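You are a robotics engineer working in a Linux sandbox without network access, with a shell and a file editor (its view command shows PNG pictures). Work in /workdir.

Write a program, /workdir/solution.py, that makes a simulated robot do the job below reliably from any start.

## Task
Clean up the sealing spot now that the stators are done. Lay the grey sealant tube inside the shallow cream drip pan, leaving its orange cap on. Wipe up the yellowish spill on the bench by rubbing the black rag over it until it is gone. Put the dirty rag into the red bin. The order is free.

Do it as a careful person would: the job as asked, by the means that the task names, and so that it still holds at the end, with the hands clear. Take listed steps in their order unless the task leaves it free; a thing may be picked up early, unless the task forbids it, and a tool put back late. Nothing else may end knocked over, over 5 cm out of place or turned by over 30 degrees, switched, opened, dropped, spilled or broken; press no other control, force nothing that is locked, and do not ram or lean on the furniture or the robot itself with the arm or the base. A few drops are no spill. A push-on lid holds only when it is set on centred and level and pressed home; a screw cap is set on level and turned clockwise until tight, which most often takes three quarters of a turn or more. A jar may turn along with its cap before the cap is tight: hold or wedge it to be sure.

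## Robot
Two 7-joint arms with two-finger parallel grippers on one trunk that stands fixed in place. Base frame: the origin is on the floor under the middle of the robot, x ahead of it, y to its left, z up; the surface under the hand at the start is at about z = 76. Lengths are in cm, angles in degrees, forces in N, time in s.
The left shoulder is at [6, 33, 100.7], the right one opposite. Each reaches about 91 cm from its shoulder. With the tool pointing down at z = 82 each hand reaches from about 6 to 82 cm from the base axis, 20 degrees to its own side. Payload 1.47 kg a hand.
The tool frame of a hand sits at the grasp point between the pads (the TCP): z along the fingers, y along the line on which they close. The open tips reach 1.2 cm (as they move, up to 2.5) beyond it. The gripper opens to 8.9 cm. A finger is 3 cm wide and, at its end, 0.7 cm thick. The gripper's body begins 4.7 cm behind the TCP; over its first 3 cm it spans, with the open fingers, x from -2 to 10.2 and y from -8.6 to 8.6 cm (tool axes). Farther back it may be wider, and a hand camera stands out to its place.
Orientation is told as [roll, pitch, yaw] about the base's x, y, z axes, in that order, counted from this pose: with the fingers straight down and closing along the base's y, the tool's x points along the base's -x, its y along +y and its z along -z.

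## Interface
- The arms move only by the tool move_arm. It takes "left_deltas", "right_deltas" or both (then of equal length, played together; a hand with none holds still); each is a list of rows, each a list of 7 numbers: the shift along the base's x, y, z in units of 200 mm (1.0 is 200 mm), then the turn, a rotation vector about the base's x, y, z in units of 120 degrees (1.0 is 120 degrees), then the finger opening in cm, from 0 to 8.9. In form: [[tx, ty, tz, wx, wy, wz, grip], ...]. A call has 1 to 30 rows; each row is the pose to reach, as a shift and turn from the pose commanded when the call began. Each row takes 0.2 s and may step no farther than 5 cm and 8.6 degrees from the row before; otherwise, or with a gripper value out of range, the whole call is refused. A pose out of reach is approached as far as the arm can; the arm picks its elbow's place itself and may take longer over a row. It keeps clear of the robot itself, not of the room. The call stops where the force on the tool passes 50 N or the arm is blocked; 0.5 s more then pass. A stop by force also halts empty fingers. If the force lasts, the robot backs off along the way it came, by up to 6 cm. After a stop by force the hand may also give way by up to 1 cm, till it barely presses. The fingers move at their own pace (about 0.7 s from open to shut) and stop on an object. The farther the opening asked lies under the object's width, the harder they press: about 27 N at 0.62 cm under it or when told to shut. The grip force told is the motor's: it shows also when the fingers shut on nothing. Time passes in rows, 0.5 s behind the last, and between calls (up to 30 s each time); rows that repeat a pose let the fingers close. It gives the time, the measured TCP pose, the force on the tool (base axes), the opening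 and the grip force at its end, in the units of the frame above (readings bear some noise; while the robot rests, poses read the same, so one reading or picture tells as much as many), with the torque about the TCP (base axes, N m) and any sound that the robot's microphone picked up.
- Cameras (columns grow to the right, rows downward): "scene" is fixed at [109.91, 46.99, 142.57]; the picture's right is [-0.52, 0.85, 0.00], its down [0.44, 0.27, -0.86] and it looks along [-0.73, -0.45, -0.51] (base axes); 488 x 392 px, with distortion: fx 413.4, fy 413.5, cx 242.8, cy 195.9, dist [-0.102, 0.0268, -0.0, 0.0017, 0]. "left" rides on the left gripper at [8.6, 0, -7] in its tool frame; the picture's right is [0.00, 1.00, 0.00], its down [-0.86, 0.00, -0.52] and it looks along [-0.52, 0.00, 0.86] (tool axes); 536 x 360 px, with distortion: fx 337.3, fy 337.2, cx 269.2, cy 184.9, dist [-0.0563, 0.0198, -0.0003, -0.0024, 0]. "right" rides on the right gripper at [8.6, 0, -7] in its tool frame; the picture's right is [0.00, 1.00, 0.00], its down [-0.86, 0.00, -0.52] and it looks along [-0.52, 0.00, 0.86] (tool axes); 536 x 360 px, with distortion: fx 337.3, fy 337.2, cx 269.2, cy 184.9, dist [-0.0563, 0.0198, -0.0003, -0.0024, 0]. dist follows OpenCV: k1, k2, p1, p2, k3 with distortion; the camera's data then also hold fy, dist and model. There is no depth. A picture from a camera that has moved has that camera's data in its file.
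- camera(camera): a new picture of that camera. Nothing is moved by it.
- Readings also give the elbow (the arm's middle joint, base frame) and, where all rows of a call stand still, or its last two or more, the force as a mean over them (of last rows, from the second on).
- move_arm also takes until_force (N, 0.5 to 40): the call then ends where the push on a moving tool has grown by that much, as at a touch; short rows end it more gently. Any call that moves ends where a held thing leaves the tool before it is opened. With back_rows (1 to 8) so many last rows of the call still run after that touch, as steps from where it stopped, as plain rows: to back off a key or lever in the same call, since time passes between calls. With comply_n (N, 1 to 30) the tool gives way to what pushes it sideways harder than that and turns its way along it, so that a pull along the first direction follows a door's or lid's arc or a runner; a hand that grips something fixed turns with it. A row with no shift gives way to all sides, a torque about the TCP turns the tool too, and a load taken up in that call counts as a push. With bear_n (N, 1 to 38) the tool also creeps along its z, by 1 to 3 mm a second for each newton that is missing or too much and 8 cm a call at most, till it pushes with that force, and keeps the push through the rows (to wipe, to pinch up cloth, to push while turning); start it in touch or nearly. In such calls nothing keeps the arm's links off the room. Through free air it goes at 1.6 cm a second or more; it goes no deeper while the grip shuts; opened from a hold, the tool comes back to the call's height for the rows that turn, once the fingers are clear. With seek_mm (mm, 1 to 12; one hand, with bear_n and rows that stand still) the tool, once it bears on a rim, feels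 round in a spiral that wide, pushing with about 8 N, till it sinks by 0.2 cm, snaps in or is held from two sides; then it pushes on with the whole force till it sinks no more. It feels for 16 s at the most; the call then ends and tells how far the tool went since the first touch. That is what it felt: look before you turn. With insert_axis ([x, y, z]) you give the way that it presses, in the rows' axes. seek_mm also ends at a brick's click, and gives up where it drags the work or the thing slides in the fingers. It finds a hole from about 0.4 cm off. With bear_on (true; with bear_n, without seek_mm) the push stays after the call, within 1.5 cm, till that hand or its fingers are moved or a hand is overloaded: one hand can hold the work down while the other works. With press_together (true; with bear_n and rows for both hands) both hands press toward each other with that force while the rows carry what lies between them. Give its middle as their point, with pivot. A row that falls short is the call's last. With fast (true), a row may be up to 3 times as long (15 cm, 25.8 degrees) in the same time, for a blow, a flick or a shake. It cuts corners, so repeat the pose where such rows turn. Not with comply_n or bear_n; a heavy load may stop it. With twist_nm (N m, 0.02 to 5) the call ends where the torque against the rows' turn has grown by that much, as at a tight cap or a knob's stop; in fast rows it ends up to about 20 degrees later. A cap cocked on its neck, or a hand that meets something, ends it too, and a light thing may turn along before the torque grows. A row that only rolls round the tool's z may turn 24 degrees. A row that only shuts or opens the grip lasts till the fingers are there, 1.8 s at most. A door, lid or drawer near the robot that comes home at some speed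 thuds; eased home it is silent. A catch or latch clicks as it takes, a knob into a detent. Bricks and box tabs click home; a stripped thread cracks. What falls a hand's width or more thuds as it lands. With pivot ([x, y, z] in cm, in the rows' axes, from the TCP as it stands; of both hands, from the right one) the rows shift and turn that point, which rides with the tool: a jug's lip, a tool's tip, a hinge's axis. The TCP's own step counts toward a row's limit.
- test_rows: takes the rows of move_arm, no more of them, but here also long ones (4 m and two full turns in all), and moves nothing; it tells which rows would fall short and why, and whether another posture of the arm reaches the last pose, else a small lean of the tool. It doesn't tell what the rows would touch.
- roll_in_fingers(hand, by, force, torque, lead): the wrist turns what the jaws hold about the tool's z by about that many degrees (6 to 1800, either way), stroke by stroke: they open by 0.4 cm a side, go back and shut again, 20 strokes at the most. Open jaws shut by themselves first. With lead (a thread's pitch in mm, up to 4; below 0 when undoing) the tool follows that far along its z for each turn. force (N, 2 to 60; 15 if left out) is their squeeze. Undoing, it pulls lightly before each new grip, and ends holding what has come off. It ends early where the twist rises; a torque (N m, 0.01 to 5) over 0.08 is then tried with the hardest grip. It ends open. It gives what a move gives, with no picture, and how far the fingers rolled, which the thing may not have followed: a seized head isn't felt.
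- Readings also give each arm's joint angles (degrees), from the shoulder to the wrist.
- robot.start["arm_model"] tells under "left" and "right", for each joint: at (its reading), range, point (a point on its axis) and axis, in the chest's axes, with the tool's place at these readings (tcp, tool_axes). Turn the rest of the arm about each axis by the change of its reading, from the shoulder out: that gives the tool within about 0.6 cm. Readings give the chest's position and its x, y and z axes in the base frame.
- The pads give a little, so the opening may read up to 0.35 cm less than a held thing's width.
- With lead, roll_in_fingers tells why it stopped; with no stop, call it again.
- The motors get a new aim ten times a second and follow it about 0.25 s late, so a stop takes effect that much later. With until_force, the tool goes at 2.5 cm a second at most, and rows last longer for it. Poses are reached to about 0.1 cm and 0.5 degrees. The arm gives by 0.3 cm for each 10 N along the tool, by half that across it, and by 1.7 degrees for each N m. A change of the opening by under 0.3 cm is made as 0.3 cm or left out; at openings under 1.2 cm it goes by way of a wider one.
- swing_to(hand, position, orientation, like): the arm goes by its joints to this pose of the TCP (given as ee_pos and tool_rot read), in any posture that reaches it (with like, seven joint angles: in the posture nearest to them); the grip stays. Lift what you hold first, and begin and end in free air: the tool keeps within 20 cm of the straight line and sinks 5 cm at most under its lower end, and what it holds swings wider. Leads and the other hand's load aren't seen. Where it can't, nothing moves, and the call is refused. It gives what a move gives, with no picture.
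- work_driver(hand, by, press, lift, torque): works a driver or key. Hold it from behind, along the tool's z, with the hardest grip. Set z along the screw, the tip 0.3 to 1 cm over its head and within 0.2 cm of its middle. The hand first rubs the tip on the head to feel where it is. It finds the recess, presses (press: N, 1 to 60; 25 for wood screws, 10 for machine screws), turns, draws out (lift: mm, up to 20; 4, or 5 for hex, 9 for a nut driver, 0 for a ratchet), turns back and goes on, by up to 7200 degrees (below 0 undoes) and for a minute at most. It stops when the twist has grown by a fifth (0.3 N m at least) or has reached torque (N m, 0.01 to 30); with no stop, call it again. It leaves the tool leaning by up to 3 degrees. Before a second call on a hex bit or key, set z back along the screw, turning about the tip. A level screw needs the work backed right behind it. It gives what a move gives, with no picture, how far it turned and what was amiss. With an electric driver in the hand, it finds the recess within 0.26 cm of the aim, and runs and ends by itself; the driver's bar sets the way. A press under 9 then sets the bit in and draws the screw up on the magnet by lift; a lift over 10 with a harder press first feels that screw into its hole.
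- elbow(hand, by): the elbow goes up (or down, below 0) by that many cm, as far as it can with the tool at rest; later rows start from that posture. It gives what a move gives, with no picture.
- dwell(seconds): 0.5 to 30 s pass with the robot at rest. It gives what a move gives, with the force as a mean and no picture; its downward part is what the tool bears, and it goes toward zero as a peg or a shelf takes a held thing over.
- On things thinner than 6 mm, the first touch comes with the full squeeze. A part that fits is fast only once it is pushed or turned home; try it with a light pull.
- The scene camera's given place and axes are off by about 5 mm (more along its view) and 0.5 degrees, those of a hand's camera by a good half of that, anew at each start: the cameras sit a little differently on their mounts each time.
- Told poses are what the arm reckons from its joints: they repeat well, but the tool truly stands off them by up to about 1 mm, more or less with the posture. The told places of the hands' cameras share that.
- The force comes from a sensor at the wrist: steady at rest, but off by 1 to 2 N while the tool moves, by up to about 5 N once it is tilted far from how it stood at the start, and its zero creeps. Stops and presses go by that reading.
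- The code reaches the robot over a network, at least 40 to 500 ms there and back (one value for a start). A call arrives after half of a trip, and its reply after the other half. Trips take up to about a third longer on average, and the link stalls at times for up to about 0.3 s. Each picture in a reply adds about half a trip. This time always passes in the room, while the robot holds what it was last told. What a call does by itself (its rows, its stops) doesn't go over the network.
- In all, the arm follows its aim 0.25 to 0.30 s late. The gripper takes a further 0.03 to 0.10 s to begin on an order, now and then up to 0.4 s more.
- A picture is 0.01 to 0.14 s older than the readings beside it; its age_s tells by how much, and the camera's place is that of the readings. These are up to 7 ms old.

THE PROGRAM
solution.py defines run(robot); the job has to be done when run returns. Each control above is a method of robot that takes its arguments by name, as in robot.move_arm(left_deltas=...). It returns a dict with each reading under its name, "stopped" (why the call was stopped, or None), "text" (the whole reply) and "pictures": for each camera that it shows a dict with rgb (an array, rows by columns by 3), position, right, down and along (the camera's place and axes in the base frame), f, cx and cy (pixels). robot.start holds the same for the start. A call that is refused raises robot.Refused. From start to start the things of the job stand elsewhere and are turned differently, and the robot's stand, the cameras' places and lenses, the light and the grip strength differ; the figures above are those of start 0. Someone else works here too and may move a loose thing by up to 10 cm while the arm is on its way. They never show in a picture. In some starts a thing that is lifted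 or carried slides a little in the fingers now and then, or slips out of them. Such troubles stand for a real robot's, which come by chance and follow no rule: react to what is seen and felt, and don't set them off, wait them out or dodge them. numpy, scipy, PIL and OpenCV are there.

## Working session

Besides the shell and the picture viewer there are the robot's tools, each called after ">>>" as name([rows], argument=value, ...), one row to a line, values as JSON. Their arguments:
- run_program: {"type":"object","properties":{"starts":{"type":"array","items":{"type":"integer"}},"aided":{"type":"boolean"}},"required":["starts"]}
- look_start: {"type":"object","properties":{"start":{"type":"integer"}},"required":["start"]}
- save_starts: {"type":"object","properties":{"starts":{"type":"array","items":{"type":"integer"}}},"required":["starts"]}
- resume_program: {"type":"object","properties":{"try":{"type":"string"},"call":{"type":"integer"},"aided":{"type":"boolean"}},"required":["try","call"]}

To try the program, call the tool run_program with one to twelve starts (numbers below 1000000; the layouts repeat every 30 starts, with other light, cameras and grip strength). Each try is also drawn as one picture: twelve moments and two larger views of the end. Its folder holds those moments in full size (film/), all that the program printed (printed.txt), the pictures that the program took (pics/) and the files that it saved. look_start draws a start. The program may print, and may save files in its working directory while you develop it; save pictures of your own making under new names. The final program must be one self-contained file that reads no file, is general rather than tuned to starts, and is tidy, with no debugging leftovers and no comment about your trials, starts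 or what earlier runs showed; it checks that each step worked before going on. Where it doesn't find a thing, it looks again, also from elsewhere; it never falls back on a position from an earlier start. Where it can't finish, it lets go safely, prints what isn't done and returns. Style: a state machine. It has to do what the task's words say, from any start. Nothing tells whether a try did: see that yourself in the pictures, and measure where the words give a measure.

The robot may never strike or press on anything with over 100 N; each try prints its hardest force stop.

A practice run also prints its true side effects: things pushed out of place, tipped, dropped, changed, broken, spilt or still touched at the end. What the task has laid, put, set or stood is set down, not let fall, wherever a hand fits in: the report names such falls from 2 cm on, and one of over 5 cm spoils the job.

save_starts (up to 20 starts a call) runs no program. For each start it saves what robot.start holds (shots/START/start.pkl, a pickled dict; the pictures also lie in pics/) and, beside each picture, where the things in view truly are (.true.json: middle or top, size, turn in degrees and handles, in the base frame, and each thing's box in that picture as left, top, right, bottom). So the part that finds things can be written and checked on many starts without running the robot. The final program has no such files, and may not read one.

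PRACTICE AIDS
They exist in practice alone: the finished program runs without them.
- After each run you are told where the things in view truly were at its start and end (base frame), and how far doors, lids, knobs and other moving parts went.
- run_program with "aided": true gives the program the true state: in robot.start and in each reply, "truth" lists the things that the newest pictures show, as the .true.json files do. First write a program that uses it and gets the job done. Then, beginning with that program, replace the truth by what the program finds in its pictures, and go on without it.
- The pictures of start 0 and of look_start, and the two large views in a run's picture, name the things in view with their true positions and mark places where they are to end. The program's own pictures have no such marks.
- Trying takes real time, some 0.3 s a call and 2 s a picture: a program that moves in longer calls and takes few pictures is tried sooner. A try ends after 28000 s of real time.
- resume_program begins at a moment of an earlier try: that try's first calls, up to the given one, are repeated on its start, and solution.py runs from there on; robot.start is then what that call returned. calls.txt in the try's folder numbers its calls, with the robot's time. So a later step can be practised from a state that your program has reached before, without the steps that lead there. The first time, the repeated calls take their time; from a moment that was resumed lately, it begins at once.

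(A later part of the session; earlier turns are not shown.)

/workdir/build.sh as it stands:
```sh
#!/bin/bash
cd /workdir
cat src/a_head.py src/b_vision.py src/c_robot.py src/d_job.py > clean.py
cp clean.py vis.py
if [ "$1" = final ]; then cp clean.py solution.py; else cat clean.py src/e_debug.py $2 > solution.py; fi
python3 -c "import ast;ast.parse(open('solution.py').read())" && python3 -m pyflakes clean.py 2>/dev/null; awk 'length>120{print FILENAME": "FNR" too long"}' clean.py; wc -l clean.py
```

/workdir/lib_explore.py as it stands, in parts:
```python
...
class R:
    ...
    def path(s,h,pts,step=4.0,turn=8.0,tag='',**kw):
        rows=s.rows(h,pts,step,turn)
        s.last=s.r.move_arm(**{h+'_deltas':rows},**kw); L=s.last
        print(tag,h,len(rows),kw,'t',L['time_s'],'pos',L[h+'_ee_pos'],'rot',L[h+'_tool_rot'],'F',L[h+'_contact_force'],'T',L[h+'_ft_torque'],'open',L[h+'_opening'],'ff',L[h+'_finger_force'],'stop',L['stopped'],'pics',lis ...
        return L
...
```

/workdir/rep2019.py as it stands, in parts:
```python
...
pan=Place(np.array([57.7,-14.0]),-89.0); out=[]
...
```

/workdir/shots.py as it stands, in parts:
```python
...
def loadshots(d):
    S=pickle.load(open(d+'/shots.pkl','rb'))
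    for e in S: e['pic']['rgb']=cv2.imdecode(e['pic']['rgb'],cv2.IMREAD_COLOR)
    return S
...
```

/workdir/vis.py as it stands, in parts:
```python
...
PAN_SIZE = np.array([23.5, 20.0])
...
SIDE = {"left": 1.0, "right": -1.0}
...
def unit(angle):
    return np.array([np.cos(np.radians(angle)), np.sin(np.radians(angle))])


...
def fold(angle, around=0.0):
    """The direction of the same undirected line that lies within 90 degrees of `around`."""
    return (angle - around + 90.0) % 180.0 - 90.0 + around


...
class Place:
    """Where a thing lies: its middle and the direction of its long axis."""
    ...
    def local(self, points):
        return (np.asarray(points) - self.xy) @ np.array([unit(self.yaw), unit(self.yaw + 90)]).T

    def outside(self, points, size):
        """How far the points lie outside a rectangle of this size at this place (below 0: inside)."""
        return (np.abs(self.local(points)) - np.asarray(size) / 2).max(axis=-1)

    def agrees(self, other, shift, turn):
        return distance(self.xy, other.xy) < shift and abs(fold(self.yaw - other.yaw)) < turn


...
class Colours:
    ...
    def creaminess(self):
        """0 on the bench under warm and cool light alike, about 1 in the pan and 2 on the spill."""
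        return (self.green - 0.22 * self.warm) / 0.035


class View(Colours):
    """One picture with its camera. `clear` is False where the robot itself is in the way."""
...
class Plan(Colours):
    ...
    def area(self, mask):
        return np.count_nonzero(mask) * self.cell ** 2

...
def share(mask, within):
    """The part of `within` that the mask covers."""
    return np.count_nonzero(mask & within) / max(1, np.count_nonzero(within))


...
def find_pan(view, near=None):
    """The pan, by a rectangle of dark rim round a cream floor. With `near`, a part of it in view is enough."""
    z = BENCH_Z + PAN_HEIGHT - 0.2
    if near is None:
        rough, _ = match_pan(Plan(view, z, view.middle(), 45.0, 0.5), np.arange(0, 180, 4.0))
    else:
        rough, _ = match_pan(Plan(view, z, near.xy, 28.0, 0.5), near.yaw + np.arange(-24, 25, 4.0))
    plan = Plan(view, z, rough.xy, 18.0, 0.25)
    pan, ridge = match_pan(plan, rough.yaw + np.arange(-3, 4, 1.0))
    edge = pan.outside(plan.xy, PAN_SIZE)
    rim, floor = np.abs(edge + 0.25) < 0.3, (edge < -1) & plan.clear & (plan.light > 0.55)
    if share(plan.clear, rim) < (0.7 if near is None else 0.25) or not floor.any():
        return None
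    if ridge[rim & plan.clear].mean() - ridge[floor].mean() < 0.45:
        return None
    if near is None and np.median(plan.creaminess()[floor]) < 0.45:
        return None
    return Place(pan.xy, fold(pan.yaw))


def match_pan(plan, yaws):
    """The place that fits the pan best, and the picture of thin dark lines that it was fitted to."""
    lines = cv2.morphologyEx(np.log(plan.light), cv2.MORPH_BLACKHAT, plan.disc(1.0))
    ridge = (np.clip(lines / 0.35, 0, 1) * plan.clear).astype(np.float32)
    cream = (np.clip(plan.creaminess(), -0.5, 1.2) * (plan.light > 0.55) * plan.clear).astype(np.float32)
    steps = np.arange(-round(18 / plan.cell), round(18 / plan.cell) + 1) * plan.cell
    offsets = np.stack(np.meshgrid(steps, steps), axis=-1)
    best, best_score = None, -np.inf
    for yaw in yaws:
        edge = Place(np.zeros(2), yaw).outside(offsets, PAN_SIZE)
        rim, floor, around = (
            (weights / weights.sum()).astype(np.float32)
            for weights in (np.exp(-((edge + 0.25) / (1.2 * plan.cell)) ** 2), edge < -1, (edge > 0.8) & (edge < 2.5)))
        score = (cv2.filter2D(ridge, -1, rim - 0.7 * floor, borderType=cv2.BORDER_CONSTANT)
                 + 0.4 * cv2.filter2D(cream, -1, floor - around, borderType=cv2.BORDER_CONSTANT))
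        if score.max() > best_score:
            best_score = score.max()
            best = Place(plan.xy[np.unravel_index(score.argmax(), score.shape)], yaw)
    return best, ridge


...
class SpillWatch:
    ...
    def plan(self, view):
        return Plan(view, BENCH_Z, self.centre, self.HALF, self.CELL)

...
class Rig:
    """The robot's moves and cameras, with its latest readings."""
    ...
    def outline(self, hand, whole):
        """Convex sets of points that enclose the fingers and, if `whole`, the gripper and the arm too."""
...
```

```bash
cd /workdir && cp clean.py vis_old.py && python3 - <<'E'
p='src/b_vision.py'; s=open(p).read()
old=s[s.index("    edge = pan.outside(plan.xy, PAN_SIZE)\n    rim, floor = np.abs"):s.index("def match_pan")]
new='''    return Place(pan.xy, fold(pan.yaw)) if shows_pan(plan, ridge, pan, 0.7 if near is None else 0.25) else None


def shows_pan(plan, ridge, pan, least_in_view):
    """Whether the place has a dark rim along both of its axes and a floor creamier than the ground round it."""
    along, across = np.moveaxis(np.abs(pan.local(plan.xy)) - PAN_SIZE / 2, 2, 0)
    edge, lit = np.maximum(along, across), plan.clear & (plan.light > 0.55)
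    rim, floor, around = np.abs(edge + 0.25) < 0.3, lit & (edge < -1), lit & (edge > 0.8) & (edge < 2.5)
    if share(plan.clear, rim) < least_in_view or plan.area(floor) < 80.0 or not around.any():
        return False
    return (all(plan.area(rim & side & (ridge > 0.4)) > 5.0 for side in (along > across, along < across))
            and ridge[rim & plan.clear].mean() - ridge[floor].mean() > 0.45
            and np.median(plan.creaminess()[floor]) - np.median(plan.creaminess()[around]) > 0.55)


'''
s=s.replace(old,new).replace("With `near`, a part of it in view is enough.","With `near`, a corner of it in view is enough.")
open(p,'w').write(s)
E
./build.sh final; cat > pancheck2.py <<'E'
from offline import *
import vis, vis_old, re, collections, os
from multiprocessing import Pool
cv2.setNumThreads(1)
def vo(mod,e):
    r=mod.Rig.__new__(mod.Rig); r.reading=e['read']
    return mod.View(e['pic'],e['white'],[p for h in SIDE for p in r.outline(h,whole=h!=e['cam'])])
def one(d):
    out=[]
    S=loadshots(d)
    try: L=open(d+'/log.txt').read()
    except Exception: return out
    m=np.array([[float(x) for x in t] for t in re.findall(r'pan \(([-\d.]+),([-\d.]+),([-\d]+)\)',L)])
    if len(m)<3: return out
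    fixed=np.ptp(m[1:,:2],axis=0).max()<=1.2
    b=Place(np.median(m[:,:2],axis=0),float(m[2,2]))
    cnt=collections.Counter()
    for e in S:
        k=(e['tag'],e['cam']); cnt[k]+=1
        if cnt[k]>(4 if e['tag']=='seek_tube' else 1): continue
        r=[]
        for mod in (vis_old,vis):
            a=mod.find_pan(vo(mod,e)); r.append('none' if a is None else 'ok' if a.agrees(b,2.2,8) else 'off' if fixed else 'other')
        out.append((d,e['n'],e['tag'],e['cam'],*r))
    return out
if __name__=='__main__':
    ds=sorted(os.path.dirname(p) for p in glob.glob('runs/*/shots.pkl'))
    with Pool(2) as P: R=[r for o in P.map(one,ds,1) for r in o]
    print(collections.Counter((r[3]=='scene',r[4],r[5]) for r in R))
    print([r for r in R if r[5]=='off' or (r[4]!='none' and r[5]=='none')][:25])
E
time python3 pancheck2.py; python3 rep2019.py | cut -c1-120
```

```text
1334 clean.py
Counter({(False, 'none', 'none'): 386, (False, 'ok', 'ok'): 246, (True, 'ok', 'ok'): 178, (True, 'none', 'ok'): 76, (True, 'none', 'none'): 24, (False, 'other', 'other'): 9, (True, 'other', 'other'): 5, (False, 'off', 'off'): 3, (False, 'none', 'ok'): 2})
[('runs/015_start1025', 55, 'seek_rag', 'left', 'off', 'off'), ('runs/015_start1025', 96, 'bin_rag', 'left', 'off', 'off'), ('runs/020_start36', 38, 'bin_rag', 'right', 'off', 'off')]
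012_scene None None [ 40.9 -22.8  82.5]
013_right None None [ 40.9 -22.8  82.5]
035_scene None None [ 40.3 -18.7  82.6]
036_right None None [ 40.3 -18.7  82.6]
061_scene None None [ 40.5 -18.5  82.5]
062_right None None [ 40.5 -18.5  82.5]
117_scene None None [ 41.7 -17.6  82.5]
118_right None None [ 41.7 -17.6  82.5]
129_scene None None [ 41.5 -17.6  84.1]
130_right None None [ 41.5 -17.6  84.1]
133_scene None None [ 43.2 -30.6  84.2]
134_right None None [ 43.2 -30.6  84.2]
real	3m43.456s
user	7m12.159s
sys	0m5.012s
```

```bash
cd /workdir && cat > pancheck3.py <<'E'
from pancheck2 import *
def truth(d):
    L=open(d+'/log.txt').read()
    m=np.array([[float(x) for x in t] for t in re.findall(r'pan \(([-\d.]+),([-\d.]+),([-\d]+)\)',L)])
    if len(m)<3 or np.ptp(m[1:,:2],axis=0).max()>1.2: return None
    return Place(np.median(m[:,:2],axis=0),float(m[2,2]))
def two(d):
    out=[]
    try: b=truth(d)
    except Exception: return out
    if b is None: return out
    rng=np.random.default_rng(abs(hash(d))%1000); cnt=collections.Counter()
    for e in loadshots(d):
        if e['tag'] not in('approach_tube','take_tube','lay_tube','wipe') or e['cam']=='left': continue
        k=(e['tag'],e['cam']); cnt[k]+=1
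        if cnt[k]>3: continue
        vs=[vo(m,e) for m in (vis_old,vis)]
        for j in range(2):
            near=b if j==0 else Place(b.xy+rng.uniform(4,10)*unit(rng.uniform(0,360)),b.yaw+rng.uniform(-15,15))
            r=[m.find_pan(v,near) for m,v in zip((vis_old,vis),vs)]
            out.append((e['cam'],*['none' if a is None else 'ok' if a.agrees(b,2.2,12) else 'FALSE' for a in r]))
    return out
if __name__=='__main__':
    for d,n in(('runs/015_start1025',55),('runs/015_start1025',96),('runs/020_start36',38)):
        e=[e for e in loadshots(d) if e['n']==n][0]; print(d,n,find_pan(vo(vis,e)),truth(d))
    ds=sorted(os.path.dirname(p) for p in glob.glob('runs/*/shots.pkl'))
    with Pool(2) as P: R=[r for o in P.map(two,ds,1) for r in o]
    print(collections.Counter(R))
E
time python3 pancheck3.py
```

```text
runs/015_start1025 55 Place(xy=array([61.65697256, -1.92407376]), yaw=np.float64(-89.0)) Place(xy=array([63.7, -3.8]), yaw=-89.0)
runs/015_start1025 96 Place(xy=array([61.66686776, -1.9180772 ]), yaw=np.float64(-89.0)) Place(xy=array([63.7, -3.8]), yaw=-89.0)
runs/020_start36 38 Place(xy=array([ 66.71129152, -10.85872559]), yaw=np.float64(-88.0)) Place(xy=array([67.1, -8.4]), yaw=-88.0)
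Counter({('scene', 'ok', 'ok'): 554, ('right', 'none', 'none'): 180, ('right', 'FALSE', 'none'): 66, ('right', 'ok', 'ok'): 16, ('scene', 'none', 'none'): 8, ('scene', 'ok', 'none'): 6, ('right', 'ok', 'none'): 2})
real	1m28.444s
user	2m46.389s
sys	0m2.501s
```

```bash
cd /workdir && ./build.sh final && cp solution.py final_v6.py && cp -r src src_v6 && diff final_v5.py final_v6.py
```

```text
1334 clean.py
352c352
<     """The pan, by a rectangle of dark rim round a cream floor. With `near`, a part of it in view is enough."""
---
>     """The pan, by a rectangle of dark rim round a cream floor. With `near`, a corner of it in view is enough."""
360,368c360,372
<     edge = pan.outside(plan.xy, PAN_SIZE)
<     rim, floor = np.abs(edge + 0.25) < 0.3, (edge < -1) & plan.clear & (plan.light > 0.55)
<     if share(plan.clear, rim) < (0.7 if near is None else 0.25) or not floor.any():
<         return None
<     if ridge[rim & plan.clear].mean() - ridge[floor].mean() < 0.45:
<         return None
<     if near is None and np.median(plan.creaminess()[floor]) < 0.45:
<         return None
<     return Place(pan.xy, fold(pan.yaw))
---
>     return Place(pan.xy, fold(pan.yaw)) if shows_pan(plan, ridge, pan, 0.7 if near is None else 0.25) else None
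> 
> 
> def shows_pan(plan, ridge, pan, least_in_view):
>     """Whether the place has a dark rim along both of its axes and a floor creamier than the ground round it."""
>     along, across = np.moveaxis(np.abs(pan.local(plan.xy)) - PAN_SIZE / 2, 2, 0)
>     edge, lit = np.maximum(along, across), plan.clear & (plan.light > 0.55)
>     rim, floor, around = np.abs(edge + 0.25) < 0.3, lit & (edge < -1), lit & (edge > 0.8) & (edge < 2.5)
>     if share(plan.clear, rim) < least_in_view or plan.area(floor) < 80.0 or not around.any():
>         return False
>     return (all(plan.area(rim & side & (ridge > 0.4)) > 5.0 for side in (along > across, along < across))
>             and ridge[rim & plan.clear].mean() - ridge[floor].mean() > 0.45
>             and np.median(plan.creaminess()[floor]) - np.median(plan.creaminess()[around]) > 0.55)
```

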